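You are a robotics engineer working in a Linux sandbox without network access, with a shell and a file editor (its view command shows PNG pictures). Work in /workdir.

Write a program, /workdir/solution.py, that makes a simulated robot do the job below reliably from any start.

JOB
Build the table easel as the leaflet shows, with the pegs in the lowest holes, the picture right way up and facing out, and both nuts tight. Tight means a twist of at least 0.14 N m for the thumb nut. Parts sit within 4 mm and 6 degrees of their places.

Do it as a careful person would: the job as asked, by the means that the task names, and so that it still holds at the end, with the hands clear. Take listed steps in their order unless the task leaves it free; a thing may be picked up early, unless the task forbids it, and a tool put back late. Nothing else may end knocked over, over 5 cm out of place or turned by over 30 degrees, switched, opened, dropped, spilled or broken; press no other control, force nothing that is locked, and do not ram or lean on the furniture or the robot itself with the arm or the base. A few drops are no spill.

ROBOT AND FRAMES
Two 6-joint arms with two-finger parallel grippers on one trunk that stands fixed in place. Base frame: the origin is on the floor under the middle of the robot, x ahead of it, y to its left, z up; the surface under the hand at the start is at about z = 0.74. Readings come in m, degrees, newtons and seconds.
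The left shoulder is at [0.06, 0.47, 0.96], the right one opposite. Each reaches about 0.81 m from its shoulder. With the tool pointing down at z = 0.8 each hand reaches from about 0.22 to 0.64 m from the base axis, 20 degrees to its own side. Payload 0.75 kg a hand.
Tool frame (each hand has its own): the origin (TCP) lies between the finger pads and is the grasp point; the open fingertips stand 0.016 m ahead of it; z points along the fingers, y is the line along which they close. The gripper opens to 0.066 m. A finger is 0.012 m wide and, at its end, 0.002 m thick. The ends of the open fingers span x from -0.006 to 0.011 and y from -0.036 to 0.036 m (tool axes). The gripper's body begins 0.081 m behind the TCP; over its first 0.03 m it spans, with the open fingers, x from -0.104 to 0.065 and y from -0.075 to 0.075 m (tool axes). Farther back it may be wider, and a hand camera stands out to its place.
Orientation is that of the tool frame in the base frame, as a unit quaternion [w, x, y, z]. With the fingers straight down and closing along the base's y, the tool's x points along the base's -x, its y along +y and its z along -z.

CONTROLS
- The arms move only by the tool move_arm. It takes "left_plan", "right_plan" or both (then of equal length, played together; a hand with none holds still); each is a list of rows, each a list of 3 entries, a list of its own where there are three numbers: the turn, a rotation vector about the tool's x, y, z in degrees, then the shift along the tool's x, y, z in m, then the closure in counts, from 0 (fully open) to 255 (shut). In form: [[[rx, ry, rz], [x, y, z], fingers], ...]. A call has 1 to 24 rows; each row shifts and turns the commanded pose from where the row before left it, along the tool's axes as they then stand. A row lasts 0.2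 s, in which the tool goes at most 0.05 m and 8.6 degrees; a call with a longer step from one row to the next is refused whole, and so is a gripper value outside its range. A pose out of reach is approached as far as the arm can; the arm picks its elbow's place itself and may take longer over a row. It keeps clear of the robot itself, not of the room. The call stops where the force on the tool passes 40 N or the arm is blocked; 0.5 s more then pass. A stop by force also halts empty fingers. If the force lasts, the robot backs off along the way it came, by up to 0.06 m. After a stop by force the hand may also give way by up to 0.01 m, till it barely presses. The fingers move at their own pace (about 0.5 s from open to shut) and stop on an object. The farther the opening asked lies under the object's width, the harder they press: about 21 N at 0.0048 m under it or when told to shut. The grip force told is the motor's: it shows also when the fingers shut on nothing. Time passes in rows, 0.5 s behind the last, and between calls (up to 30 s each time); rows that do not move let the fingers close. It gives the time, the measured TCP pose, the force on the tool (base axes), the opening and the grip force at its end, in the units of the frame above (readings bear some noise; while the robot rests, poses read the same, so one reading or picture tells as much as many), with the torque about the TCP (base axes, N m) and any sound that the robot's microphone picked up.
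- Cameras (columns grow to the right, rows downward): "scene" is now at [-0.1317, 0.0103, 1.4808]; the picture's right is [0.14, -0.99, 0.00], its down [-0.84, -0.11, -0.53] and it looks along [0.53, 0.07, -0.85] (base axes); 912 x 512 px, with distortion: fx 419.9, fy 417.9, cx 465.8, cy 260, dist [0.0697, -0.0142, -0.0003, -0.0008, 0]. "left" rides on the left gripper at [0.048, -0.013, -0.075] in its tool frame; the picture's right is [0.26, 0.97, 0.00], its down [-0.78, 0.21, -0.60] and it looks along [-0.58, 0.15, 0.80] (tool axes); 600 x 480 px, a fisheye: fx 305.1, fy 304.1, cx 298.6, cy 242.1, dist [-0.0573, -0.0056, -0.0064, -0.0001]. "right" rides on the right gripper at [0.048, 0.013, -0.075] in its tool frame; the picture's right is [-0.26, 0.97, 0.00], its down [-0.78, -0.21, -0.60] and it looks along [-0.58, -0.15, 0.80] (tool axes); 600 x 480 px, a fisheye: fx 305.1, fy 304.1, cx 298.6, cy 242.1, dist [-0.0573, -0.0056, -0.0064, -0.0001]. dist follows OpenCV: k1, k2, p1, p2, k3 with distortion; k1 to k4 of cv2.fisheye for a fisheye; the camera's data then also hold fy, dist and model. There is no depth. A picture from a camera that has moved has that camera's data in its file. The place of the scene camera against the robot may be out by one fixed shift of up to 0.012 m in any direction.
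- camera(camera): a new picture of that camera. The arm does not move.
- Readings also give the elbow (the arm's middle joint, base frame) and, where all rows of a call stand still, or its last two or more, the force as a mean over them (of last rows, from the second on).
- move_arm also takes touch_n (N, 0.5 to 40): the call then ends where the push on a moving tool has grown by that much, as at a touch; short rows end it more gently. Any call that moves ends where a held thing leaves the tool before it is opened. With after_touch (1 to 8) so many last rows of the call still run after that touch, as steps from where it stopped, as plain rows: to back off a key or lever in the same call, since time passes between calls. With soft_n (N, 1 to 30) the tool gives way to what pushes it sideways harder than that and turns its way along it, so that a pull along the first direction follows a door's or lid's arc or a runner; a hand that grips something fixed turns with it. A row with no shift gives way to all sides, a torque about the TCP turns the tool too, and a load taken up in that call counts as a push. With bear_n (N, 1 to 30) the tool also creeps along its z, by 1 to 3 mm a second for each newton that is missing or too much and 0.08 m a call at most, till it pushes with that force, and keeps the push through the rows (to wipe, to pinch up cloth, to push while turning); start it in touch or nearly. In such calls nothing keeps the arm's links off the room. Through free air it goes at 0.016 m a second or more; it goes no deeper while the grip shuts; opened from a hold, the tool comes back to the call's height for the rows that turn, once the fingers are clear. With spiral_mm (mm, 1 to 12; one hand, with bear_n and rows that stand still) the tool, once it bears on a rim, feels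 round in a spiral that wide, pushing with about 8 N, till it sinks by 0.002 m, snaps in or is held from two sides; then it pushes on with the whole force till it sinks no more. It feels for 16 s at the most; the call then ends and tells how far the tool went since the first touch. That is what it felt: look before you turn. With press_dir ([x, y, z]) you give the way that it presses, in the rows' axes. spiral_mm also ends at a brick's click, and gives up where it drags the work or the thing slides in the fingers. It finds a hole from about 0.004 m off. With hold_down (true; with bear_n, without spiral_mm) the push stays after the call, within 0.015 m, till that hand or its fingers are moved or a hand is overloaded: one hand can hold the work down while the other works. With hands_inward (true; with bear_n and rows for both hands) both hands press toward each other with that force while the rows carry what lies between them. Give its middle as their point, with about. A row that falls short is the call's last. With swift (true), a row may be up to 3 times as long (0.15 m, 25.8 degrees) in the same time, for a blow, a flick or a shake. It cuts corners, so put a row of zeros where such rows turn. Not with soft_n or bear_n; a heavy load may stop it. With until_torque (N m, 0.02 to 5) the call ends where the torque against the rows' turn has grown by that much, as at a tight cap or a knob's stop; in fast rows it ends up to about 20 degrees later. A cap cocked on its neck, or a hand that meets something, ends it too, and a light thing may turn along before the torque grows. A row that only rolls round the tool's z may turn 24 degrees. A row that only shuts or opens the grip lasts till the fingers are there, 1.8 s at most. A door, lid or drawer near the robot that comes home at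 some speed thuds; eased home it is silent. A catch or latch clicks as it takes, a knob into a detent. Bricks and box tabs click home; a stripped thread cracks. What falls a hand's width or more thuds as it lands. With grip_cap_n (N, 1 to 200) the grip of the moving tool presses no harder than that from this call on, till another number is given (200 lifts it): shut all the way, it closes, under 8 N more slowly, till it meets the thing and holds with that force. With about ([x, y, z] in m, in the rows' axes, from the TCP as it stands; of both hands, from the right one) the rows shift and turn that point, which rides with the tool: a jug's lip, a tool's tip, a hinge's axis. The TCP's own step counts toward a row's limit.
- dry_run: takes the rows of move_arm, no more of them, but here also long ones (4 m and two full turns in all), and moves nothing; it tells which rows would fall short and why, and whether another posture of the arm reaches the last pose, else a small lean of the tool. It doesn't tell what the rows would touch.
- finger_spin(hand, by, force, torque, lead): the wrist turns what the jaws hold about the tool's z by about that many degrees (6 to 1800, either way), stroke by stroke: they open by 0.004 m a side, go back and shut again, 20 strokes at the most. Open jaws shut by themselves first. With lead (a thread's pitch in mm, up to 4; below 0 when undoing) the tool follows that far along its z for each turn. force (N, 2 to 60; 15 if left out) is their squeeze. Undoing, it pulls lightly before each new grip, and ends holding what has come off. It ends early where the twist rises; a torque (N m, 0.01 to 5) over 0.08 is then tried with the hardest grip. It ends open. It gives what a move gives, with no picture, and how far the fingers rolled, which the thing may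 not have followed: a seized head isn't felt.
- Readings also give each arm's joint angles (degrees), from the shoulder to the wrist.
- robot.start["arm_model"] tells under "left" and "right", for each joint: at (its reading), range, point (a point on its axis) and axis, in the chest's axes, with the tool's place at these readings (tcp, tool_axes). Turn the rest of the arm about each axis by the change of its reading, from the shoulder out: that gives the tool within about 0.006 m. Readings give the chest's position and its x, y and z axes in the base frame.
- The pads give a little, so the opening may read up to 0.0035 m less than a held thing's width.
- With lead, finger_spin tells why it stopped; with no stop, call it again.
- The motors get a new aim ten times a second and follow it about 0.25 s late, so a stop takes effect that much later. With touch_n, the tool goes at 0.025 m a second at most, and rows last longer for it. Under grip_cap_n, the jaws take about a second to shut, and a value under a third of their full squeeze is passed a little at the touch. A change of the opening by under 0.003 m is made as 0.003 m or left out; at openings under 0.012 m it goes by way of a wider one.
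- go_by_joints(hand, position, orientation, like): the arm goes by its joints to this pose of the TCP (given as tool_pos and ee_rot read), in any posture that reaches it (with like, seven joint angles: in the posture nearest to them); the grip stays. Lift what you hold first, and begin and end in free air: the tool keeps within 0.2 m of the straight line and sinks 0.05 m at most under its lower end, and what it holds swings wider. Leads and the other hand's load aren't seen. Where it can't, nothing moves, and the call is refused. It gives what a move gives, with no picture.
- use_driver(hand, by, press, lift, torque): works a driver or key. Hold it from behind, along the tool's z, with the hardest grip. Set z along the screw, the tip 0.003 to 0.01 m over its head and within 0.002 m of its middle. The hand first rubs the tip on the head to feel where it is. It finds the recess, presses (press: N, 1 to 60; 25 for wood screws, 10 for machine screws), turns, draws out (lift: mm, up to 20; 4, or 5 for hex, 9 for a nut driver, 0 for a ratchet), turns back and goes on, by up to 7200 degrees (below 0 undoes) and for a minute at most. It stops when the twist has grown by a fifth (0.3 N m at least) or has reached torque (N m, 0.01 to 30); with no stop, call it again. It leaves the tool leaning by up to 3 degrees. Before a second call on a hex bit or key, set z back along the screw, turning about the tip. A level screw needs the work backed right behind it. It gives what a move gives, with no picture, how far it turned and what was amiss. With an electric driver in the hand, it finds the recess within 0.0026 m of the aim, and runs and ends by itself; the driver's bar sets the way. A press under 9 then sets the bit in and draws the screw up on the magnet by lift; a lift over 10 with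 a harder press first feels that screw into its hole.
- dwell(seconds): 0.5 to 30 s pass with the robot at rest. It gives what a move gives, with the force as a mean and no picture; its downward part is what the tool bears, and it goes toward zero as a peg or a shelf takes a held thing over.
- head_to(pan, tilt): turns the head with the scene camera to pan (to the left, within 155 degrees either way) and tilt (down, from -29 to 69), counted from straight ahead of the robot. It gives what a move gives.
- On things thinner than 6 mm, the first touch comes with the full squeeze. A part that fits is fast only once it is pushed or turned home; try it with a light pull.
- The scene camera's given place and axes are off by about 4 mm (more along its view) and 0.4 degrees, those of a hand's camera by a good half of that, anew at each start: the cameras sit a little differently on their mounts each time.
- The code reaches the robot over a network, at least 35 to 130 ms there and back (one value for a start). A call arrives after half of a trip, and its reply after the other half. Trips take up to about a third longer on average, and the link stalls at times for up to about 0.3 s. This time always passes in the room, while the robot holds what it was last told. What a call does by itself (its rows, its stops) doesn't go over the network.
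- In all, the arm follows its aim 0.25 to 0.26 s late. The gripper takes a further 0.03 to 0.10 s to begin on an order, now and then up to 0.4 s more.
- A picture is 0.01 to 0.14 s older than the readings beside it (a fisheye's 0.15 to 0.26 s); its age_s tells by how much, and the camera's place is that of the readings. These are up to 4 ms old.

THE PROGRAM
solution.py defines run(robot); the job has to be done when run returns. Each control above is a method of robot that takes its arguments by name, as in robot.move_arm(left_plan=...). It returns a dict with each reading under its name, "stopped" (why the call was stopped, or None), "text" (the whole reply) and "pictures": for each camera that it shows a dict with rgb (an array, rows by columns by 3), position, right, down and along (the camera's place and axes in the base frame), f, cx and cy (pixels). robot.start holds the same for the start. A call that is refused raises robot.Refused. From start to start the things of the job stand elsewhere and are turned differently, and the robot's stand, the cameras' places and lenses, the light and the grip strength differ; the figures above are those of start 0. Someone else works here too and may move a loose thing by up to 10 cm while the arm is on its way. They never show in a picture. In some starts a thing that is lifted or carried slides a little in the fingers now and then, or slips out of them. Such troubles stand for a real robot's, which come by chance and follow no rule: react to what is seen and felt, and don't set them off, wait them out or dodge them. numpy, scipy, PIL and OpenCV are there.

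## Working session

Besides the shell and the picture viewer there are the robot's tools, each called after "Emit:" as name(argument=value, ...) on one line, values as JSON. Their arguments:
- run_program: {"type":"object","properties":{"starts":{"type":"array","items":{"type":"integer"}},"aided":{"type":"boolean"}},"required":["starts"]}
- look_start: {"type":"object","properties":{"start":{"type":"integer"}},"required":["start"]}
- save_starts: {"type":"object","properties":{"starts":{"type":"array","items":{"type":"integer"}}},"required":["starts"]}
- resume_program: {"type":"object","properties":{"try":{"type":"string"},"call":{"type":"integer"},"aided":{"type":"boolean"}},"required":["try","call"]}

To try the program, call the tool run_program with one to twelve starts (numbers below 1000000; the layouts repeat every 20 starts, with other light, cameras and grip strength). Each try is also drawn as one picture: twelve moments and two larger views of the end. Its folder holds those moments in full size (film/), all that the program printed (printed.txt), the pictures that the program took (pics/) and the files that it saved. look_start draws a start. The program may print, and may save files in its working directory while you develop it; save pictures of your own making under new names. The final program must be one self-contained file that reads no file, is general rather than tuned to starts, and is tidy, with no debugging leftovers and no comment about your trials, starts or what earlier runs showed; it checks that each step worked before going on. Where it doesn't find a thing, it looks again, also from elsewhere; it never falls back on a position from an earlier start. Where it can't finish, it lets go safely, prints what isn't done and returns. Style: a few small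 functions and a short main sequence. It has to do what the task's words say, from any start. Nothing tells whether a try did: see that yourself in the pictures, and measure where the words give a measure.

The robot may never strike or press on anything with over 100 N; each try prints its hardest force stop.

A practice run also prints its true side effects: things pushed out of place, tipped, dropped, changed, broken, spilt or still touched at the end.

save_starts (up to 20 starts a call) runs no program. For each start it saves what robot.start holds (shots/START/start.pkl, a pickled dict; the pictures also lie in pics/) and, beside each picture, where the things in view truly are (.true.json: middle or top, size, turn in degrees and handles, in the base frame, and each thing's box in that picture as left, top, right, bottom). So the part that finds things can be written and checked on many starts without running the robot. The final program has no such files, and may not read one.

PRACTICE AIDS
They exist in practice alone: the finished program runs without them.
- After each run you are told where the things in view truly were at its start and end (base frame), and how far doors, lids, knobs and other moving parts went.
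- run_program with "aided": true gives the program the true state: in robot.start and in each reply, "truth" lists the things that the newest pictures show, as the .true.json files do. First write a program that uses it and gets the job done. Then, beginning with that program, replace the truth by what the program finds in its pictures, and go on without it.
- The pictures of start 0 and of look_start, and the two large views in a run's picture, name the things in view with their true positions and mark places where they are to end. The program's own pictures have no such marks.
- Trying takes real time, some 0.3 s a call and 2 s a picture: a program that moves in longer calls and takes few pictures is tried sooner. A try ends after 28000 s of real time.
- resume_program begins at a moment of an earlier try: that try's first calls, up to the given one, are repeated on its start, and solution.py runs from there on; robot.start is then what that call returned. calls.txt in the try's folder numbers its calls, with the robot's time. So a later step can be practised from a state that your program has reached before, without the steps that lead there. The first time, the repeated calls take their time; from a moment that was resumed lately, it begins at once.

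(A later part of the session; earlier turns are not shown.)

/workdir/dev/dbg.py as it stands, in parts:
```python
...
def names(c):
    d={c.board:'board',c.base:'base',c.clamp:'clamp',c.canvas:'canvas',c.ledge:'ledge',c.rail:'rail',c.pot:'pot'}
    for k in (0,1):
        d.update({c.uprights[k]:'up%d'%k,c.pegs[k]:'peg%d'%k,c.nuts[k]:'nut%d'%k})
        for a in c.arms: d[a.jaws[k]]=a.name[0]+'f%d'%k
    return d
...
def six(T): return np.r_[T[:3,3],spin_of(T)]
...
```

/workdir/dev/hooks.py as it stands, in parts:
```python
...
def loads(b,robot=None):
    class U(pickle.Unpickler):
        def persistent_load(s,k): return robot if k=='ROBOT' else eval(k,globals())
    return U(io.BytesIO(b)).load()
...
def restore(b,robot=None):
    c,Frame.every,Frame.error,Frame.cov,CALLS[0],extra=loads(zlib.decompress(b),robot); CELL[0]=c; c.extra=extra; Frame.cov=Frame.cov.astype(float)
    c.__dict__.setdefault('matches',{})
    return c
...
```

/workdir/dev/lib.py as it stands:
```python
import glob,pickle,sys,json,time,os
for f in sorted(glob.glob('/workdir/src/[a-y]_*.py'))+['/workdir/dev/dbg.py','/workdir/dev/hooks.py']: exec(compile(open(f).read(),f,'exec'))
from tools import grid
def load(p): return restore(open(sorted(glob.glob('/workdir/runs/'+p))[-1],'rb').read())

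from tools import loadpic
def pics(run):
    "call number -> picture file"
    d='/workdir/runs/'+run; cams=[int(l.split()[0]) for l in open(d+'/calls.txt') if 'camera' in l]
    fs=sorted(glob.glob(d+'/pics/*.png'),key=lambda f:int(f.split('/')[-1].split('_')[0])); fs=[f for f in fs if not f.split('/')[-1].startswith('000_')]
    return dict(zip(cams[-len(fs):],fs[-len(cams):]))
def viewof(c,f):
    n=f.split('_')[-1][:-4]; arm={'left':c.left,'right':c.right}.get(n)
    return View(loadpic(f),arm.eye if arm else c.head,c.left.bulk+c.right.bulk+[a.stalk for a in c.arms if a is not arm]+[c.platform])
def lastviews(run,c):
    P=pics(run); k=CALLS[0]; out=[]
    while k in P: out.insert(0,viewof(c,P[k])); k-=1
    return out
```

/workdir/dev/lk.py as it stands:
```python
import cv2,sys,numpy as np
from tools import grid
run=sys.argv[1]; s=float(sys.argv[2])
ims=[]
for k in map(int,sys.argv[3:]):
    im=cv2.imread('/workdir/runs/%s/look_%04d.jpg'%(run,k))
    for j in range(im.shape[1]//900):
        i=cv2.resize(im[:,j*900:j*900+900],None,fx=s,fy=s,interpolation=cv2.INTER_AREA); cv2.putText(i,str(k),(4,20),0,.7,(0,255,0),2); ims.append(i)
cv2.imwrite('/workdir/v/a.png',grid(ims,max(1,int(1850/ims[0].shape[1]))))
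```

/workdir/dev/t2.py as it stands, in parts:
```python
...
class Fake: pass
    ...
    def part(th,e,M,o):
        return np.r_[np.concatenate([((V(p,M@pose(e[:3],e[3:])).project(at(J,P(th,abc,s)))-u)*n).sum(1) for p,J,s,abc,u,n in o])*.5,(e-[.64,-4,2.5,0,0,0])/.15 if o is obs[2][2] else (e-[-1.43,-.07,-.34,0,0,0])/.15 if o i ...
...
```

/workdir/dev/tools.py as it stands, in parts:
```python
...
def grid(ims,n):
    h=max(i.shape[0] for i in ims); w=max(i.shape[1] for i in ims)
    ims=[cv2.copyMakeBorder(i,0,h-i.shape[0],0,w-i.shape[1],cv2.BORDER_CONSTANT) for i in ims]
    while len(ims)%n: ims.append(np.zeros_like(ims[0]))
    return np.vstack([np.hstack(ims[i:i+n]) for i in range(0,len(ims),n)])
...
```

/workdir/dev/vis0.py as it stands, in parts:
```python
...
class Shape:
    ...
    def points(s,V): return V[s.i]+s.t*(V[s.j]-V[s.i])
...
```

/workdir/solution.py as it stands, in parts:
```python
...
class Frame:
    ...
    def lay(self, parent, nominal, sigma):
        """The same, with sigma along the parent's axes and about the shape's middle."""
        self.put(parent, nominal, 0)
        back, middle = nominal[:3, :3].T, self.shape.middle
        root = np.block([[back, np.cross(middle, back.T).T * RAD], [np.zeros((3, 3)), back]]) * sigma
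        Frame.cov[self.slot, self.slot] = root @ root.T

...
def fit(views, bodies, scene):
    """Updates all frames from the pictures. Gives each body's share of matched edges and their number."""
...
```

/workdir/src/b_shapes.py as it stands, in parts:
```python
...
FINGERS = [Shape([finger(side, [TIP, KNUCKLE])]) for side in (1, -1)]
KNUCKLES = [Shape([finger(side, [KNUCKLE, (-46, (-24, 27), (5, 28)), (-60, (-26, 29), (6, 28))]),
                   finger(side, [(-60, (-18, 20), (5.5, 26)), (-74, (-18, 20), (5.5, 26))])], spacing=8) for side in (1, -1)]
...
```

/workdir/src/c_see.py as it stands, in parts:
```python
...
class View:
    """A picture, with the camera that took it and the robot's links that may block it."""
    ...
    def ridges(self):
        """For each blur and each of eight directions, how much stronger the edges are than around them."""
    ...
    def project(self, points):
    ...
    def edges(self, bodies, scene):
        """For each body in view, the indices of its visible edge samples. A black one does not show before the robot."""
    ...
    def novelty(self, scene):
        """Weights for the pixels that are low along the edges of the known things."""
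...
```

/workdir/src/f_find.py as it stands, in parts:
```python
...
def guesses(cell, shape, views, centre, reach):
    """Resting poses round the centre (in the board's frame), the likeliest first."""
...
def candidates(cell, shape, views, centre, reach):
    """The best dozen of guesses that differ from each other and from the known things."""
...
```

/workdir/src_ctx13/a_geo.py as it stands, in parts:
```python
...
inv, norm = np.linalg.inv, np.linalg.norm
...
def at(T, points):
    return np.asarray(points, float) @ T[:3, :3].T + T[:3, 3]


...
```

```bash
cd /workdir/dev; grep -n "locate" ../runs/040_start43/log.txt | sed -n 6,60p | cut -c1-100; grep -n "locate" ../runs/040_start50/log.txt | tail -55 | head -30| cut -c1-100; python lk.py 040_start43 0.5 470 474 478 483 487 498 503 508; cp ../v/a.png ../v/b.png; python lk.py 040_start50 0.5 750 754 758 763 768 779 783 787; cat z45.py z46.py z47.py
```

```text
17:[66 168s] locate nut1 0.51 [  -5.99  445.25    0.41 -107.3    67.91   76.97]
19:[71 183s] locate nut1 0.69 [-83.52 406.35  -2.89 -29.27  33.53  57.88]
26:[101 254s] locate ledge 0.8 [-136.48 -264.77    0.25    0.51   -0.28 -176.39]
27:[101 254s] locate rail 0.89 [  60.36 -265.59    8.87    0.1     0.21    0.05]
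62:[217 456s] locate up0 0.9 [  49.46   -1.21   77.69 -126.82   22.85   93.21]
100:[353 669s] locate up1 0.86 [ 144.71  142.46   30.21   52.5  -100.62  -94.43]
147:[471 864s] locate peg0 0.39 [-162.37   76.77    0.38   -1.91   78.43   -0.76]
149:[475 874s] locate peg0 0.47 [-158.78  283.86    3.81 -155.06    0.36    3.1 ]
151:[479 886s] locate peg0 0.47 [ 117.07  276.76   18.27 -175.44   -0.51   -4.2 ]
153:[484 904s] locate peg0 0.48 [ -82.62   17.76   64.76  134.91   25.97 -104.12]
155:[488 916s] locate peg0 0.46 [ -68.6   153.7    16.17 -167.86   -0.89  -42.61]
159:[504 951s] locate peg0 0.47 [-128.11  288.57   33.68  180.      0.      0.  ]
161:[509 963s] locate peg0 0.53 [125.36 125.15  33.84  79.15  67.89 -98.5 ]
163:[513 976s] locate peg0 0.42 [110.04 149.75  14.36 -65.29  27.16 140.4 ]
165:[518 992s] locate peg0 0.52 [-22.94 150.63   5.94   0.07  75.12   0.47]
167:[522 1003s] locate peg0 0.43 [ 36.83 288.64  58.   180.    -0.     0.  ]
171:[537 1033s] locate peg0 0.38 [-89.95 262.71   8.16 -77.59  47.2  101.29]
173:[541 1042s] locate peg0 0.44 [ 106.03  146.2     6.78   61.28   33.04 -160.4 ]
175:[545 1053s] locate peg0 0.46 [-65.89 285.32   7.07  32.34  63.79 -33.34]
177:[549 1066s] locate peg0 0.39 [ -25.51  211.36    8.88   81.08   14.24 -125.76]
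179:[553 1077s] locate peg0 0.49 [-99.17  58.68  36.09 -34.02  34.3   83.18]
183:[570 1116s] locate peg0 0.39 [ -56.68   29.98   55.95   37.42    3.69 -123.39]
185:[574 1125s] locate peg0 0.43 [ -78.92   57.34   44.43 -168.53    0.24  -33.16]
187:[580 1144s] locate peg0 0.37 [-39.87  15.26  26.62  51.77  71.1  -59.35]
189:[585 1157s] locate peg0 0.46 [-74.94 215.93   7.24 -71.44  81.77 106.24]
191:[591 1175s] locate peg0 0.41 [ 43.26  10.73  60.56 -56.84  97.35  22.04]
195:[607 1210s] locate peg0 0.29 [-212.65   -7.16    0.93   51.08   42.29 -111.15]
197:[611 1219s] locate peg0 0.29 [-213.57   86.44    9.    180.     -0.      0.  ]
199:[615 1231s] locate peg0 0.3 [-184.52  138.14    3.48  111.77   36.61 -101.62]
201:[619 1243s] locate peg0 0.29 [-206.77   94.32   -1.34   87.91   37.99 -107.79]
203:[624 1258s] locate peg0 0.3 [-198.57  149.45    4.9  -172.57   -0.46    7.45]
207:[639 1286s] locate peg0 0.49 [-24.47 152.47   2.39  -8.37  69.85  15.1 ]
209:[644 1300s] locate peg0 0.46 [-49.6  155.76   3.47  12.82  87.44  -4.49]
211:[648 1310s] locate peg0 0.48 [ -75.02   11.83   57.62 -112.29   33.89  108.42]
213:[655 1335s] locate peg0 0.44 [-73.09  15.18  72.19 180.    -0.     0.  ]
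215:[659 1344s] locate peg0 0.4 [ -76.39  153.53   17.87 -104.81    3.34  113.49]
219:[675 1378s] locate peg0 0.38 [-125.12 -103.75   25.07   -0.15   60.23   36.55]
221:[680 1391s] locate peg0 0.47 [-203.71  108.2    -7.17  103.68    2.66 -146.7 ]
223:[685 1404s] locate peg0 0.52 [ -49.8   -79.04   50.64 -170.75   -0.02    0.87]
225:[690 1417s] locate peg0 0.39 [ -17.39  192.55   13.43  103.96    3.7  -146.87]
227:[697 1440s] locate peg0 0.28 [-181.39  -90.93    9.    180.      0.      0.  ]
231:[713 1471s] locate peg0 0.47 [104.07 148.03   7.25   4.69  76.44 -11.84]
233:[717 1480s] locate peg0 0.45 [-58.95 169.96  -0.2  -41.74  48.72 102.26]
235:[721 1490s] locate peg0 0.45 [-85.02  39.82  53.48  89.15  55.99 -73.3 ]
237:[727 1511s] locate peg0 0.46 [  7.4  155.75   3.07 -17.04 101.37  -9.76]
239:[732 1524s] locate peg0 0.46 [-57.39 154.79   7.2   83.13 105.79 -71.43]
243:[749 1560s] locate peg0 0.33 [-79.26 332.27   7.85 -22.99  67.92  41.42]
245:[755 1580s] locate peg0 0.37 [-210.23  163.57    6.1  -167.66   -0.35   12.62]
247:[760 1595s] locate peg0 0.57 [ -32.93  148.71   -3.52  129.61  -18.65 -113.34]
249:[765 1610s] locate peg0 0.41 [ -54.45  150.33    2.22 -107.23   -0.38  129.63]
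251:[769 1621s] locate peg0 0.36 [-19.25 131.21  43.49 -45.88  99.57  28.81]
255:[783 1645s] locate peg0 0.41 [-56.37 153.48   5.29 -83.68  10.63 147.41]
257:[787 1656s] locate peg0 0.46 [-50.24 158.21  -2.51  19.88  97.65 -15.78]
259:[791 1666s] locate peg0 0.49 [118.43 125.48  52.06 168.78  -0.46 -27.71]
261:[795 1678s] locate peg0 0.43 [ -0.3  237.2    6.92  22.93  91.08 -38.5 ]
258:[750 1319s] locate clamp 0.45 [ -22.69 -370.78   40.7   116.21  -22.19  116.13]
260:[754 1340s] locate clamp 0.54 [ -14.39 -369.66   45.52   98.36  -29.46  134.18]
262:[758 1367s] locate clamp 0.37 [ 227.13 -167.45   10.54  -56.6  -160.62   -5.05]
264:[763 1400s] locate clamp 0.43 [ 215.47 -163.08   12.56  122.36 -121.99    9.8 ]
266:[768 1429s] locate clamp 0.42 [ 244.96 -136.21    3.32   69.95  -65.09   66.49]
270:[783 1474s] locate clamp 0.4 [ 182.85 -219.85   36.83  120.38  -15.53  117.56]
272:[787 1495s] locate clamp 0.43 [ 244.91 -229.39   28.19  -75.97  -66.81  -66.39]
274:[791 1522s] locate clamp 0.37 [ 234.58 -193.54  -12.45   -3.34    5.61   -0.18]
276:[796 1553s] locate clamp 0.38 [ 213.03 -167.61   16.77   63.74  162.37  -22.73]
278:[801 1583s] locate clamp 0.45 [ 230.47 -229.03   27.77  -73.89  -57.51  -55.37]
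282:[820 1644s] locate clamp 0.37 [ 209.48 -226.57   39.29  -79.57  -50.91  -72.24]
284:[827 1682s] locate clamp 0.4 [ 195.72 -218.2    38.63   68.71  -60.01   56.05]
286:[832 1712s] locate clamp 0.33 [ 225.88 -164.88   10.47  126.87 -122.41    3.  ]
288:[836 1738s] locate clamp 0.35 [ 228.86 -203.97   21.68  -93.63  -36.03  -80.55]
290:[840 1765s] locate clamp 0.46 [ 214.67 -344.27   -5.09    0.42   -3.13    5.31]
294:[857 1817s] locate clamp 0.42 [ 280.17 -147.47    9.85 -128.38 -118.36   -5.46]
296:[861 1839s] locate clamp 0.4 [ 245.61 -102.87   -0.16  120.66  119.34  -13.47]
298:[865 1865s] locate clamp 0.38 [ 261.22 -161.93    6.75  124.39 -127.24    0.61]
300:[869 1894s] locate clamp 0.43 [ 280.16 -163.85   -5.49    6.58    9.65  -87.4 ]
302:[874 1927s] locate clamp 0.37 [ 262.05 -141.58    8.36   71.12  -67.11   69.47]
306:[889 1976s] locate clamp 0.49 [  -0.47 -355.3    12.59   -0.9   -11.2   122.36]
308:[895 2011s] locate clamp 0.37 [ 249.94 -147.15    4.5   125.64  128.9    -0.  ]
310:[900 2046s] locate clamp 0.39 [   5.42 -318.13   51.99  -45.71  -78.9   -68.06]
312:[905 2082s] locate clamp 0.42 [ 244.63 -161.54    4.76 -123.65  121.17    2.42]
314:[910 2116s] locate clamp 0.39 [ 244.64 -168.14   -0.34    0.9     3.29  -89.39]
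318:[926 2170s] locate clamp 0.59 [ 80.38 -54.82  52.21  -6.97   8.51  96.04]
320:[932 2200s] locate clamp 0.32 [148.57  87.25  62.79  93.53 -50.65  64.02]
322:[938 2236s] locate clamp 0.38 [150.66  59.51  43.33 134.61 -99.5  -19.82]
324:[943 2265s] locate clamp 0.41 [138.44  83.81  50.54  72.73 -53.73  51.87]
326:[947 2291s] locate clamp 0.39 [ 154.13 -103.38   38.47 -151.87  -57.08   24.35]
# bench builder: fixed views of seeks
from lib import *
CASES=[('030_start11',450,'ledge'),('030_start4',138,'up0'),('031_start22',262,'up1'),('031_start25',863,'nut0'),('031_start34',611,'clamp'),('032_start26',1276,'nut1'),
('034_start30',487,'canvas'),('037_start30',487,'canvas'),('038_start30',487,'canvas'),
('039_start41',94,'pot'),('039_start41',180,'up0'),('039_start42',146,'up0'),('039_start42',268,'up1'),('039_start43',178,'up0'),('039_start44',138,'up0'),('039_start45',125,'pot'),('039_start45',306,'up1'),
('039_start47',303,'up1'),('039_start50',136,'up0'),('039_start50',1299,'peg1'),('039_start50',1425,'ledge'),('039_start50',1564,'canvas'),('039_start52',102,'pot'),('039_start52',197,'up0'),('039_start52',320,'up1'),
('039_start52',423,'peg0'),('039_start52',759,'ledge'),('039_start52',914,'canvas'),('039_start52',986,'canvas')]
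KIND={'up':'upright','le':'ledge','nu':'nut','cl':'bar','ca':'canvas','po':'pot','pe':'peg','ra':'rail'}
for run,k0,name in CASES:
    d='/workdir/runs/'+run; P=pics(run); T=pickle.load(open(d+'/truth.pkl','rb')); out=[]
    for f in sorted(glob.glob(d+'/pre_*.pkl')):
        k=int(f[-8:-4])
        if k<k0: continue
        c=restore(open(f,'rb').read()); part={v:b for b,v in names(c).items()}[name]; arms,groups=c.extra
        if groups or part in c.scene or len(arms)>1:
            if out: break
            continue
        k+=1 if k+1 in P else 487 if False else 1
        if k not in P: print('no pic',run,k); break
        v=viewof(c,P[k]); fit([v],c.scene,c.scene); v.fix()
        out.append((P[k],dumps(v.fixed),zlib.compress(dumps((c,Frame.every,Frame.error,Frame.cov,k,None)),1)))
        if len(out)==1: centre=at(inv(c.board.T)@part.T,part.shape.middle); k1=k
        if len(out)==6: break
    if not out: print('none',run,name); continue
    tr=[t for call,_,cam,ts in T if k1-6<=call<=k for t in ts if t['name'].split()[-1]==KIND[name[:2]]]
    cs={tuple(at(inv(c.board.T),np.array(t['centre'])*1000).round().astype(int).tolist())+(t.get('tilt'),t.get('yaw')) for t in tr}
    print(run,name,len(out),centre.round(),cs)
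    pickle.dump((run,name,out,centre,[np.array(t['centre'])*1000 for t in tr]),open('bench/%s_%s_%d.pkl'%(run.replace('start',''),name,k0),'wb'))
# run locate on the bench: z46.py PATTERN [show]
from lib import *
import lib
log=lambda *a:0
ims=[]
for f in sorted(f for p in sys.argv[1].split(',') for f in glob.glob('bench/*%s*.pkl'%p)):
    run,name,out,centre,truth=pickle.load(open(f,'rb')); views=[]; res=[]; t0=time.process_time()
    for pic,fixed,state in out:
        c=restore(state); part={v:b for b,v in names(c).items()}[name]
        v=viewof(c,pic); v.fixed=loads(fixed); views.append(v)
        if len(views)<2: continue
        LAST=[]; lib.log=lambda *a:LAST.append(a)
        ok=locate(c,part,views[-3:],centre,140)
        sc=[a[2] for a in LAST if a[0]=='locate'][-1]
        m=at(part.T,part.shape.middle); e=min([t-m for t in truth],key=norm)
        if os.environ.get('V'): [print(*a) for a in LAST]
        res.append('%s %.2f %s'%('FOUND' if ok else '-',sc,e.round() if ok else ''))
        if ok:
            if len(sys.argv)>2:
                for v in views[-2:]:
                    im=overlay(v,[part],c.scene,1.5); im=cv2.resize(im,None,fx=.68,fy=.68,interpolation=cv2.INTER_AREA); cv2.putText(im,f[6:-4],(4,20),0,.7,(0,255,0),2); ims.append(im)
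            break
    print(f[6:-4],'%.0fs'%((time.process_time()-t0)/len(res)),' | '.join(res),flush=True)
if ims: cv2.imwrite('/workdir/v/a.png',grid(ims,3))
from lib import *
ims=[]
for f in sorted(f for p in sys.argv[1].split(',') for f in glob.glob('bench/*%s*.pkl'%p)):
    run,name,out,centre,truth=pickle.load(open(f,'rb'))
    for pic,fixed,state in out[:int(sys.argv[2])]:
        c=restore(state); v=viewof(c,pic); v.fixed=loads(fixed)
        im=overlay(v,c.scene,c.scene,1.5); im=cv2.resize(im,None,fx=.68,fy=.68,interpolation=cv2.INTER_AREA); cv2.putText(im,f[6:-4],(4,20),0,.7,(0,255,0),2); ims.append(im)
cv2.imwrite('/workdir/v/a.png',grid(ims,3))[ WARN:0@0.012] global loadsave.cpp:275 findDecoder imread_('/workdir/runs/040_start43/look_0470.jpg'): can't open/read file: check file path/integrity
Traceback (most recent call last):
  File "/workdir/dev/lk.py", line 7, in <module>
    for j in range(im.shape[1]//900):
                   ^^^^^^^^
AttributeError: 'NoneType' object has no attribute 'shape'
```

View /workdir/v/a.png

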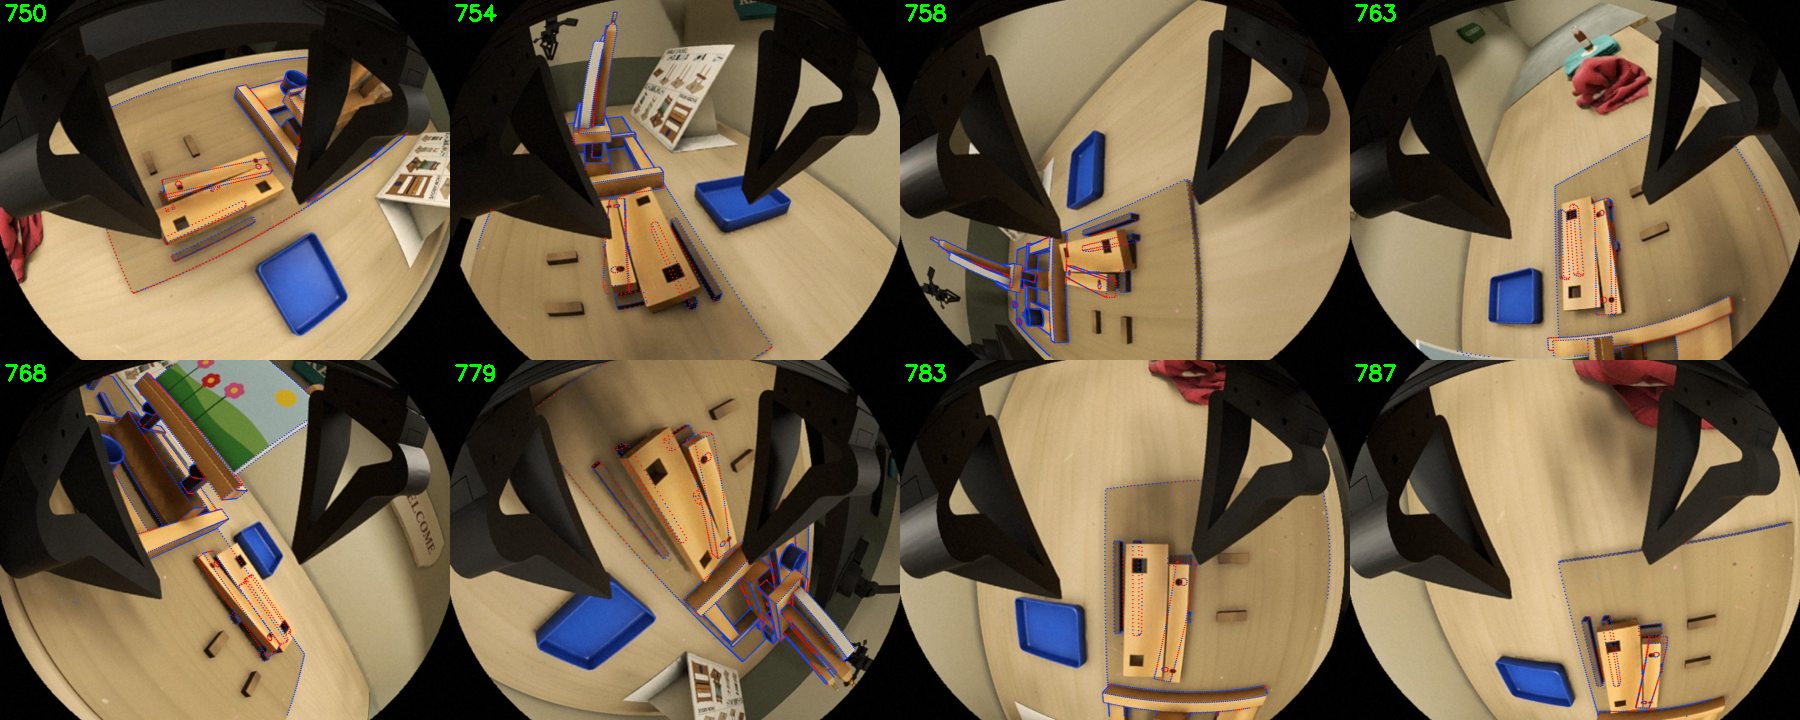

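```bash
cd /workdir/dev; python lk.py 040_start43 0.68 471 475 479 484 488 504; sed -i "s/^('039_start52',423,'peg0')/('040_start43',453,'peg0'),('040_start43',490,'peg0'),('040_start50',734,'clamp'),('040_start50',770,'clamp'),('039_start52',423,'peg0')/" z45.py; sed -i "s/^for run,k0,name in CASES:/for run,k0,name in [x for x in CASES if len(sys.argv)<2 or sys.argv[1] in x[0]]:/" z45.py; export OMP_NUM_THREADS=1; python z45.py 040
```

```text
040_start43 peg0 6 [-18. 160. 102.] {(-74, 144, 16, 113, -95.0), (39, 340, 29, 94, -89.0)}
040_start43 peg0 6 [-18. 160. 102.] {(39, 341, 29, 94, -89.0), (-74, 144, 16, 113, -95.0)}
040_start50 clamp 6 [ 111. -230.  229.] {(104, -229, 15, 15, -91.0)}
040_start50 clamp 6 [ 111. -230.  229.] {(104, -229, 15, 15, -91.0)}
```

View /workdir/v/a.png

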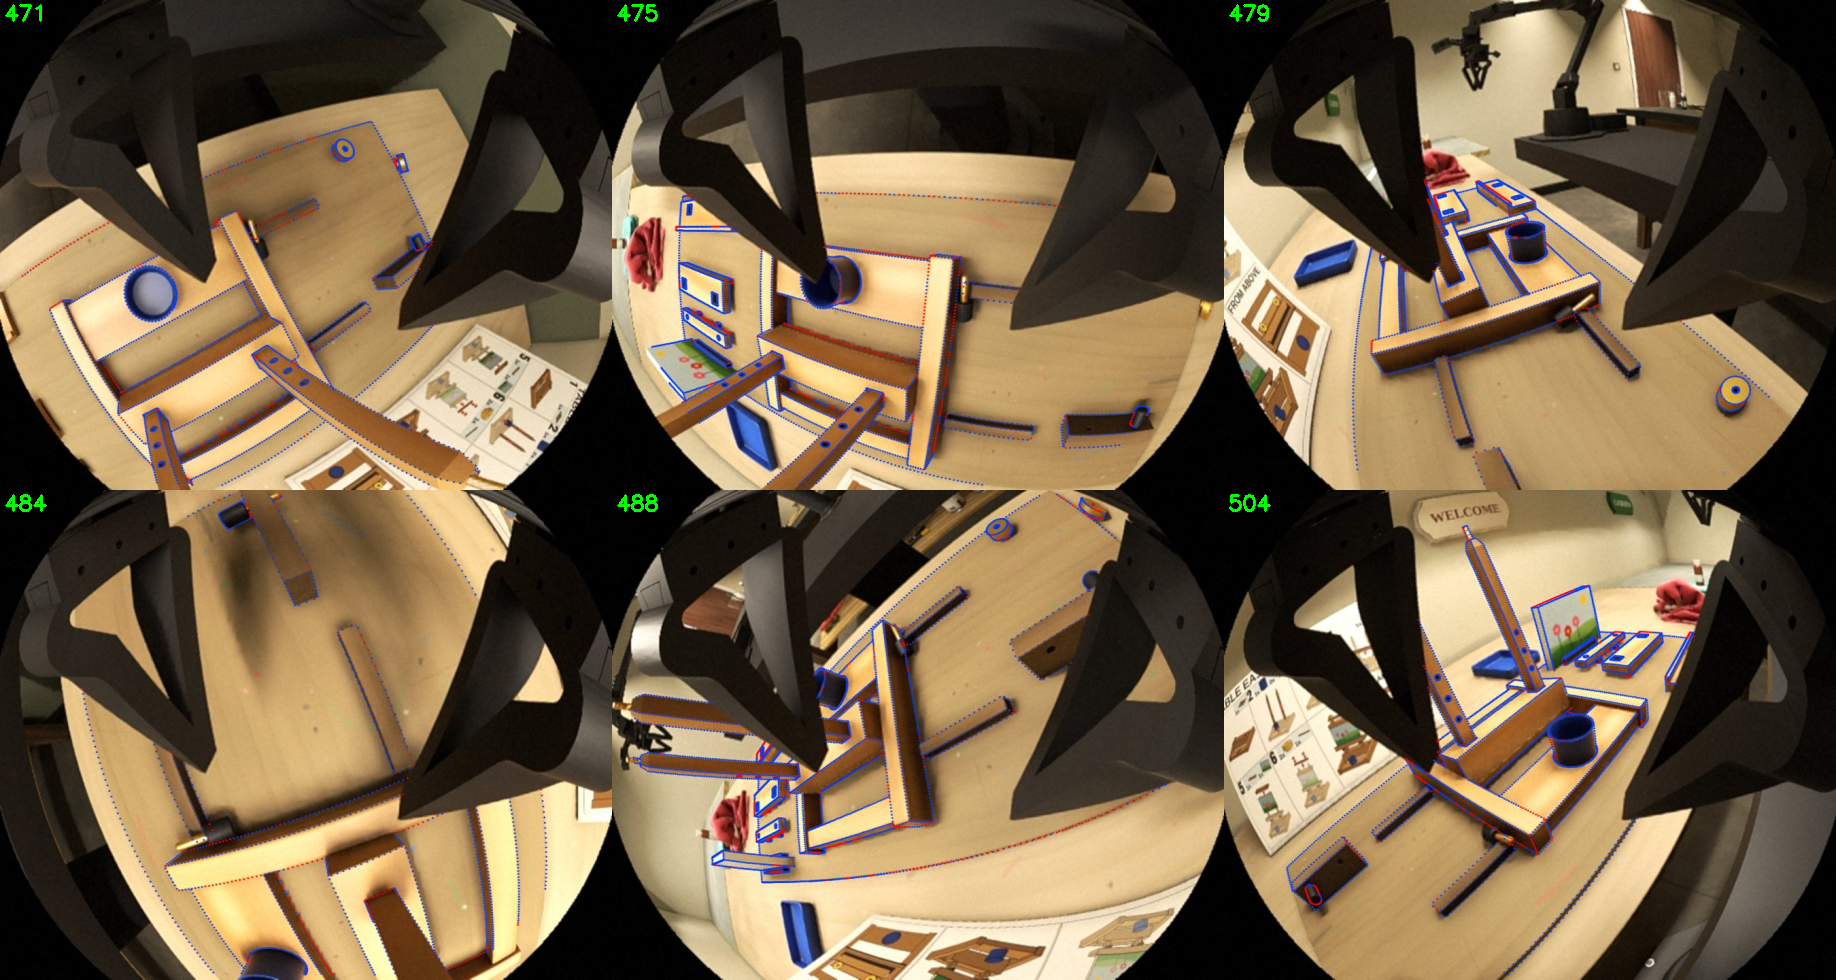

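```bash
cd /workdir/dev; export OMP_NUM_THREADS=1; cat > z51.py <<'E'
from lib import *
import lib
lib.log=lambda *a:0
for f in sorted(f for p in sys.argv[1].split(',') for f in glob.glob('bench/*%s*.pkl'%p)):
    run,name,out,centre,truth=pickle.load(open(f,'rb')); views=[]
    for pic,fixed,state in out[:4]:
        c=restore(state); part={v:b for b,v in names(c).items()}[name]
        v=viewof(c,pic); v.fixed=loads(fixed); views.append(v)
        if len(views)<2: continue
        G=guesses(c,part.shape,views[-3:],centre,140)
        d=np.array([min(norm(at(c.board.T@T,part.shape.middle)-t) for t in truth) for T in G])
        print(f,len(G),'ranks near',np.flatnonzero(d<12)[:6],'top',[tuple(at(T,part.shape.middle).round().astype(int).tolist()) for T in G[:8]])
        for k in np.flatnonzero(d<12)[:2]:
            T=G[k]
            for sg in ((4,4,.5,.5,.5,3),(4,4,4,3,3,3),(4,4,4,10,10,3)):
                part.lay(c.board,T,sg); s,n=fit(views[-3:],[part],c.scene+[part])[part]
                print('    ',six(T).round(),sg,'%.2f %d'%(s,n),six(inv(c.board.T)@part.T).round())
E
python z51.py 040_50,040_43
```

```text
bench/040_43_peg0_453.pkl 112 ranks near [] top [(122, 180, 7), (96, 275, 7), (-153, 75, 22), (107, 265, 7), (-144, 74, 22), (101, 284, 7), (100, 281, 7), (-140, 75, 22)]
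bench/040_43_peg0_453.pkl 112 ranks near [21] top [(-143, 74, 22), (-48, 150, 7), (-74, 95, 28), (101, 270, 7), (-53, 151, 11), (96, 155, 7), (-48, 150, 7), (101, 285, 7)]
     [-70. 149.  15.   9.  89. -10.] (4, 4, 0.5, 0.5, 0.5, 3) 0.42 160 [-70. 145.  15.  -0.  90.  -0.]
     [-70. 149.  15.   9.  89. -10.] (4, 4, 4, 3, 3, 3) 0.62 147 [-70. 149.   8.   8.  87. -10.]
     [-70. 149.  15.   9.  89. -10.] (4, 4, 4, 10, 10, 3) 0.59 145 [-70. 150.   7.  11.  85.  -8.]
bench/040_43_peg0_453.pkl 112 ranks near [13 14] top [(-48, 150, 7), (102, 280, 7), (-144, 215, 7), (-64, 164, 10), (-48, 150, 7), (101, 285, 7), (-78, 95, 42), (-53, 150, 11)]
     [ -77.  155.   20. -107.   13.  131.] (4, 4, 0.5, 0.5, 0.5, 3) 0.51 223 [ -77.  152.   20. -110.    9.  133.]
     [ -77.  155.   20. -107.   13.  131.] (4, 4, 4, 3, 3, 3) 0.55 222 [ -77.  153.   18. -116.    9.  126.]
     [ -77.  155.   20. -107.   13.  131.] (4, 4, 4, 10, 10, 3) 0.47 87 [ -73.  137.   23. -123.   12.  117.]
     [-70. 151.  15. -11.  89.  13.] (4, 4, 0.5, 0.5, 0.5, 3) 0.47 186 [-72. 147.  14. -15.  90.  17.]
     [-70. 151.  15. -11.  89.  13.] (4, 4, 4, 3, 3, 3) 0.50 177 [-71. 147.  11.  -9.  92.  10.]
     [-70. 151.  15. -11.  89.  13.] (4, 4, 4, 10, 10, 3) 0.43 181 [-73. 150.  11.  -5. 112.  22.]
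bench/040_43_peg0_490.pkl 112 ranks near [] top [(-149, 50, 7), (-129, 290, 37), (-142, 45, 7), (-133, 289, 17), (-138, 40, 7), (-138, 50, 7), (-144, 40, 7), (121, 70, 45)]
bench/040_43_peg0_490.pkl 112 ranks near [] top [(-49, 150, 7), (-49, 150, 7), (-28, 155, 7), (-28, 150, 7), (-28, 150, 7), (-28, 155, 7), (-28, 150, 7), (117, 55, 30)]
bench/040_43_peg0_490.pkl 112 ranks near [] top [(37, 300, 46), (121, 70, 45), (36, 295, 46), (32, 285, 42), (32, 285, 43), (37, 300, 46), (36, 295, 44), (37, 300, 47)]
bench/040_50_clamp_734.pkl 855 ranks near [] top [(12, -316, 30), (-11, -370, 24), (-18, -319, 29), (-19, -369, 24), (-4, -357, 36), (-15, -357, 24), (-5, -362, 36), (2, -345, 37)]
bench/040_50_clamp_734.pkl 855 ranks near [] top [(-29, -319, 29), (13, -317, 30), (-6, -366, 24), (-8, -367, 24), (-14, -317, 29), (-6, -366, 32), (-1, -355, 36), (-3, -357, 36)]
bench/040_50_clamp_734.pkl 855 ranks near [] top [(242, -125, 3), (247, -122, 6), (247, -122, 6), (240, -122, 3), (247, -122, 6), (247, -122, 3), (248, -187, 1), (-19, -319, 29)]
bench/040_50_clamp_770.pkl 855 ranks near [] top [(244, -159, 3), (48, -343, 40), (244, -159, 3), (244, -159, 6), (247, -215, 1), (248, -153, -2), (244, -159, 6), (50, -335, 42)]
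bench/040_50_clamp_770.pkl 855 ranks near [] top [(245, -159, 6), (245, -159, 6), (245, -159, 3), (248, -155, -2), (248, -155, 1), (248, -155, -2), (249, -213, 1), (248, -155, 6)]
bench/040_50_clamp_770.pkl 855 ranks near [] top [(215, -160, 16), (26, -93, 76), (26, -93, 73), (43, -138, 69), (25, -101, 73), (218, -206, 1), (222, -195, 1), (31, -94, 73)]
```

```bash
cd /workdir/dev; export OMP_NUM_THREADS=1; cat > z52.py <<'E'
from lib import *
f=sys.argv[1]
run,name,out,centre,truth=pickle.load(open(f,'rb')); ims=[]
for pic,fixed,state in out[:3]:
    c=restore(state); part={v:b for b,v in names(c).items()}[name]
    v=viewof(c,pic); v.fixed=loads(fixed)
    m=((v.ridges[2]+v.ridges[3.5]*.4)*v.novelty(c.scene)).max(0)
    ims+= [v.picture['rgb'][...,::-1].copy(),cv2.cvtColor(np.uint8((m*2).clip(0,255)),cv2.COLOR_GRAY2BGR)]
cv2.imwrite('/workdir/v/a.png',grid(ims[::2]+ims[1::2],3))
E
python z52.py bench/040_50_clamp_734.pkl
```

```text
(no output)
```

View /workdir/v/a.png

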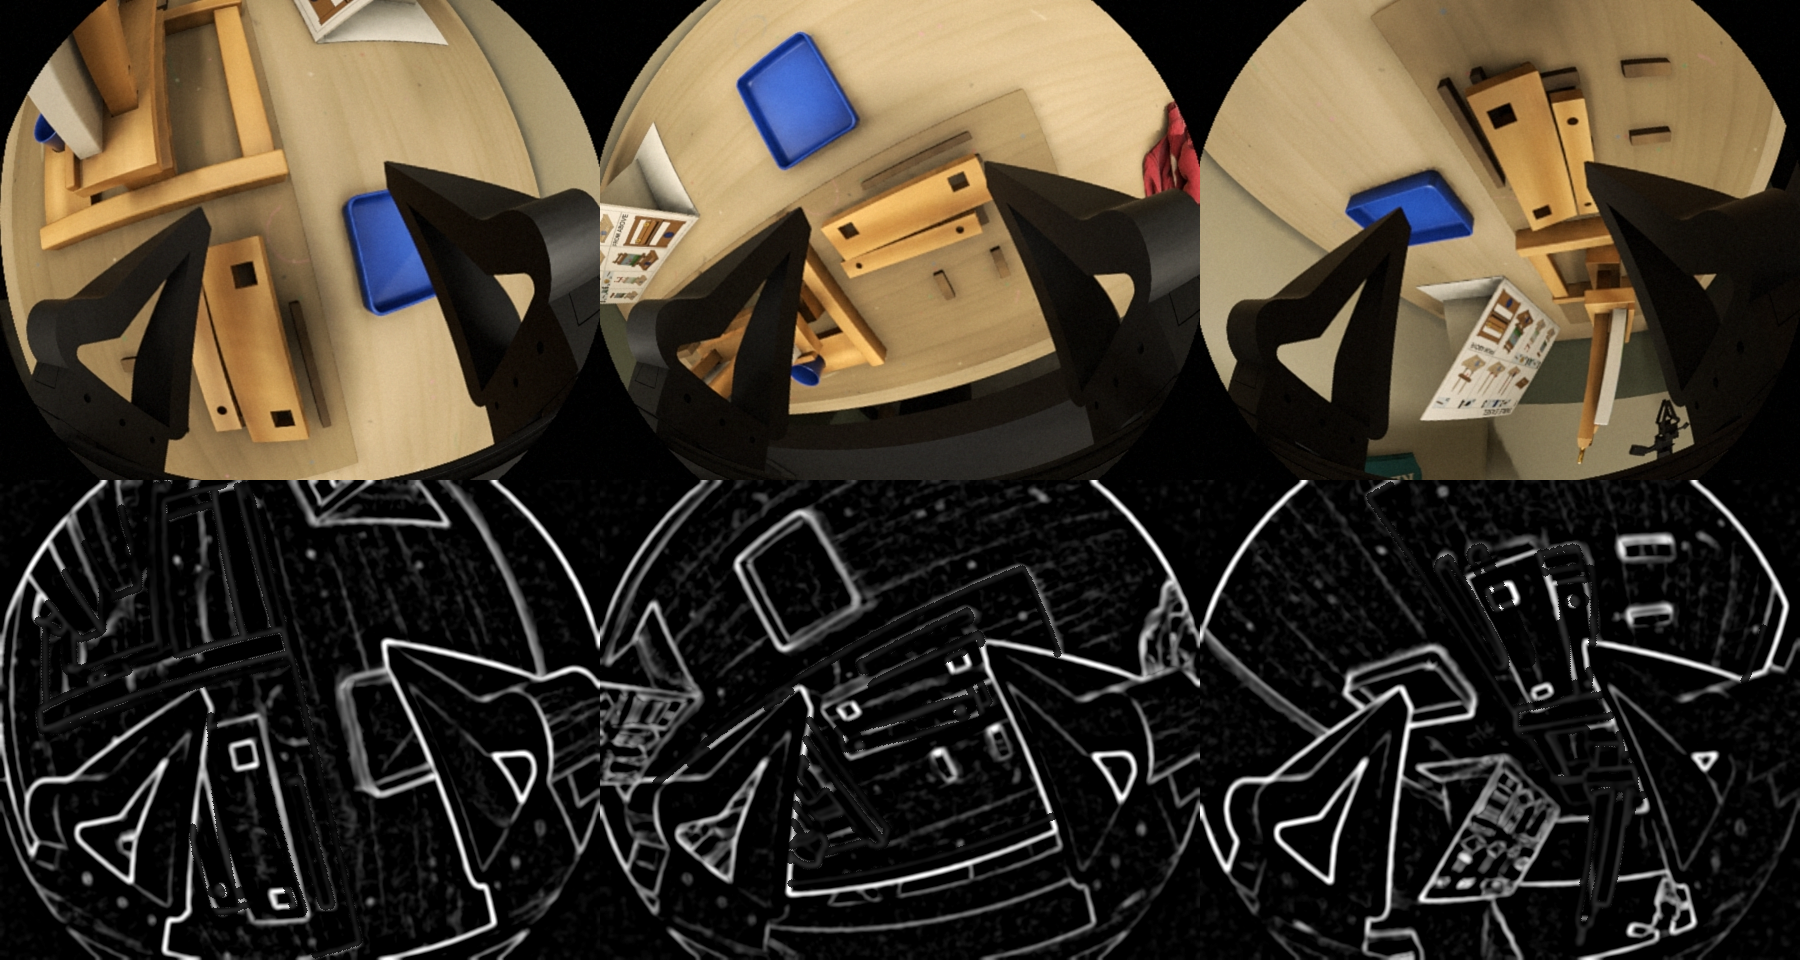

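```bash
cd /workdir/dev; export OMP_NUM_THREADS=1; cp -r ../src ../src_ctx14; cat ed.py; cat > z53.py <<'E'
# rank of the truth among the candidates under variants of the score
from lib import *
import lib
lib.log=lambda *a:0
def novelty(self,scene):
    weights=np.ones(self.size[::-1],np.float32)
    for body,k in self.edges(scene,scene).items():
        for u,v in self.project(at(body.T,body.shape.points[k])): cv2.circle(weights,(round(u),round(v)),4,KNOWN,-1)
    for shape,T in self.fixed[1]:
        if shape in FINGERS+KNUCKLES and norm((T-self.T)[:3,3])<200:
            hull=cv2.convexHull(np.int32(self.project(at(T,shape.probes))))
            cv2.fillConvexPoly(weights,hull,0); cv2.polylines(weights,[hull],True,0,14)
    return weights
old=View.novelty
relief0=relief
def relief1(cell):
    s=cell.scene; cell.scene=[b for b in s if b not in cell.loose]
    try: return relief0(cell)
    finally: cell.scene=s
for f in sorted(f for p in sys.argv[1].split(',') for f in glob.glob('bench/*%s*.pkl'%p)):
    run,name,out,centre,truth=pickle.load(open(f,'rb')); views=[]
    for pic,fixed,state in out[:3]:
        c=restore(state); part={v:b for b,v in names(c).items()}[name]
        v=viewof(c,pic); v.fixed=loads(fixed); views.append(v)
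    res=[]
    for KNOWN,nov,rel in ((.2,old,relief0),(.2,novelty,relief0),(.6,novelty,relief0),(.6,novelty,relief1)):
        View.novelty=nov; lib.relief=rel
        G=candidates(c,part.shape,views[-3:],centre,140)
        d=np.array([min(norm(at(c.board.T@T,part.shape.middle)-t) for t in truth) for T in G])
        res.append(np.flatnonzero(d<12)[:3].tolist())
    print(f[6:-4],res,flush=True)
E
(python z53.py 040_,030_,031_,032_,034_ > o1.txt 2>&1 &  python z53.py 039_ > o2.txt 2>&1; wait) ; cat o1.txt o2.txt
```

```text
def sub(f,a,b,n=1):
    f='/workdir/src/'+[x for x in __import__('os').listdir('/workdir/src') if x.startswith(f+'_')][0]
    s=open(f).read(); assert s.count(a)>=1,(f,a); open(f,'w').write(s.replace(a,b) if n==0 else s.replace(a,b,n))
def redo(f,start,end,new):
    f='/workdir/src/'+[x for x in __import__('os').listdir('/workdir/src') if x.startswith(f+'_')][0]
    s=open(f).read(); i=s.index(start); j=s.index(end,i+1) if end else len(s); open(f,'w').write(s[:i]+new+s[j:])
Still running in the background as job /tmp/bash_jobs.1000/65af5b50f998 (pid 32116).
```

```bash
cd /workdir/dev; cat o1.txt o2.txt
```

```text
030_11_ledge_450 [[], [], [], []]
030_4_up0_138 [[], [9, 11], [0], []]
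031_22_up1_262 [[0, 5], [], [0], [0]]
031_25_nut0_863 [[0, 4, 5], [0, 4, 5], [0, 4, 5], [0, 4, 5]]
031_34_clamp_611 [[0, 4, 6], [0, 1, 2], [0, 2, 5], [0, 1, 3]]
032_26_nut1_1276 [[0, 1, 2], [0, 1, 2], [0, 1, 2], [0, 1, 2]]
034_30_canvas_487 [[], [], [], []]
040_43_peg0_453 [[5, 8], [1, 2, 3], [1, 7], [1, 4]]
040_43_peg0_490 [[], [], [], [6]]
040_50_clamp_734 [[], [], [], [0, 1, 2]]
040_50_clamp_770 [[], [], [], [0, 3, 7]]
039_41_pot_94 [[0, 1, 2], [0, 2, 3], [0, 1, 2], [0, 1, 2]]
039_41_up0_180 [[0, 5], [0], [0], [0]]
039_42_up0_146 [[0], [], [0, 2], [0, 1, 4]]
039_42_up1_268 [[0, 11], [0, 6], [3, 5], []]
039_43_up0_178 [[0, 1], [0, 1, 8], [0], [0]]
039_44_up0_138 [[2], [0, 4, 8], [2, 4], [0]]
039_45_pot_125 [[0, 2, 5], [0, 1, 2], [0, 2, 4], [0, 2, 4]]
039_45_up1_306 [[0, 1], [0, 2], [0, 1], [0, 6]]
039_47_up1_303 [[0, 1], [0, 2], [0], [0, 2]]
039_50_canvas_1564 [[], [], [], []]
039_50_ledge_1425 [[0, 11], [6, 8, 10], [0, 1, 5], [0, 1, 2]]
039_50_peg1_1299 [[0, 2, 3], [0, 2, 3], [0, 2, 3], [0, 1, 3]]
039_50_up0_136 [[0], [0], [], [0, 9]]
039_52_canvas_914 [[0, 1, 2], [0, 1, 2], [0, 1, 2], [0, 1, 2]]
039_52_canvas_986 [[0, 3, 5], [0, 3, 4], [0, 1, 3], [0, 2, 4]]
039_52_ledge_759 [[0, 1, 5], [0, 2, 4], [0, 1, 3], [0, 2, 3]]
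039_52_peg0_423 [[0, 2, 3], [0, 2, 3], [0, 1, 3], [0, 2, 4]]
039_52_pot_102 [[0, 1, 2], [0, 1, 2], [0, 1, 2], [0, 1, 2]]
039_52_up0_197 [[0, 5], [0], [], [0]]
039_52_up1_320 [[0, 1], [], [0, 10], [0, 7]]
```

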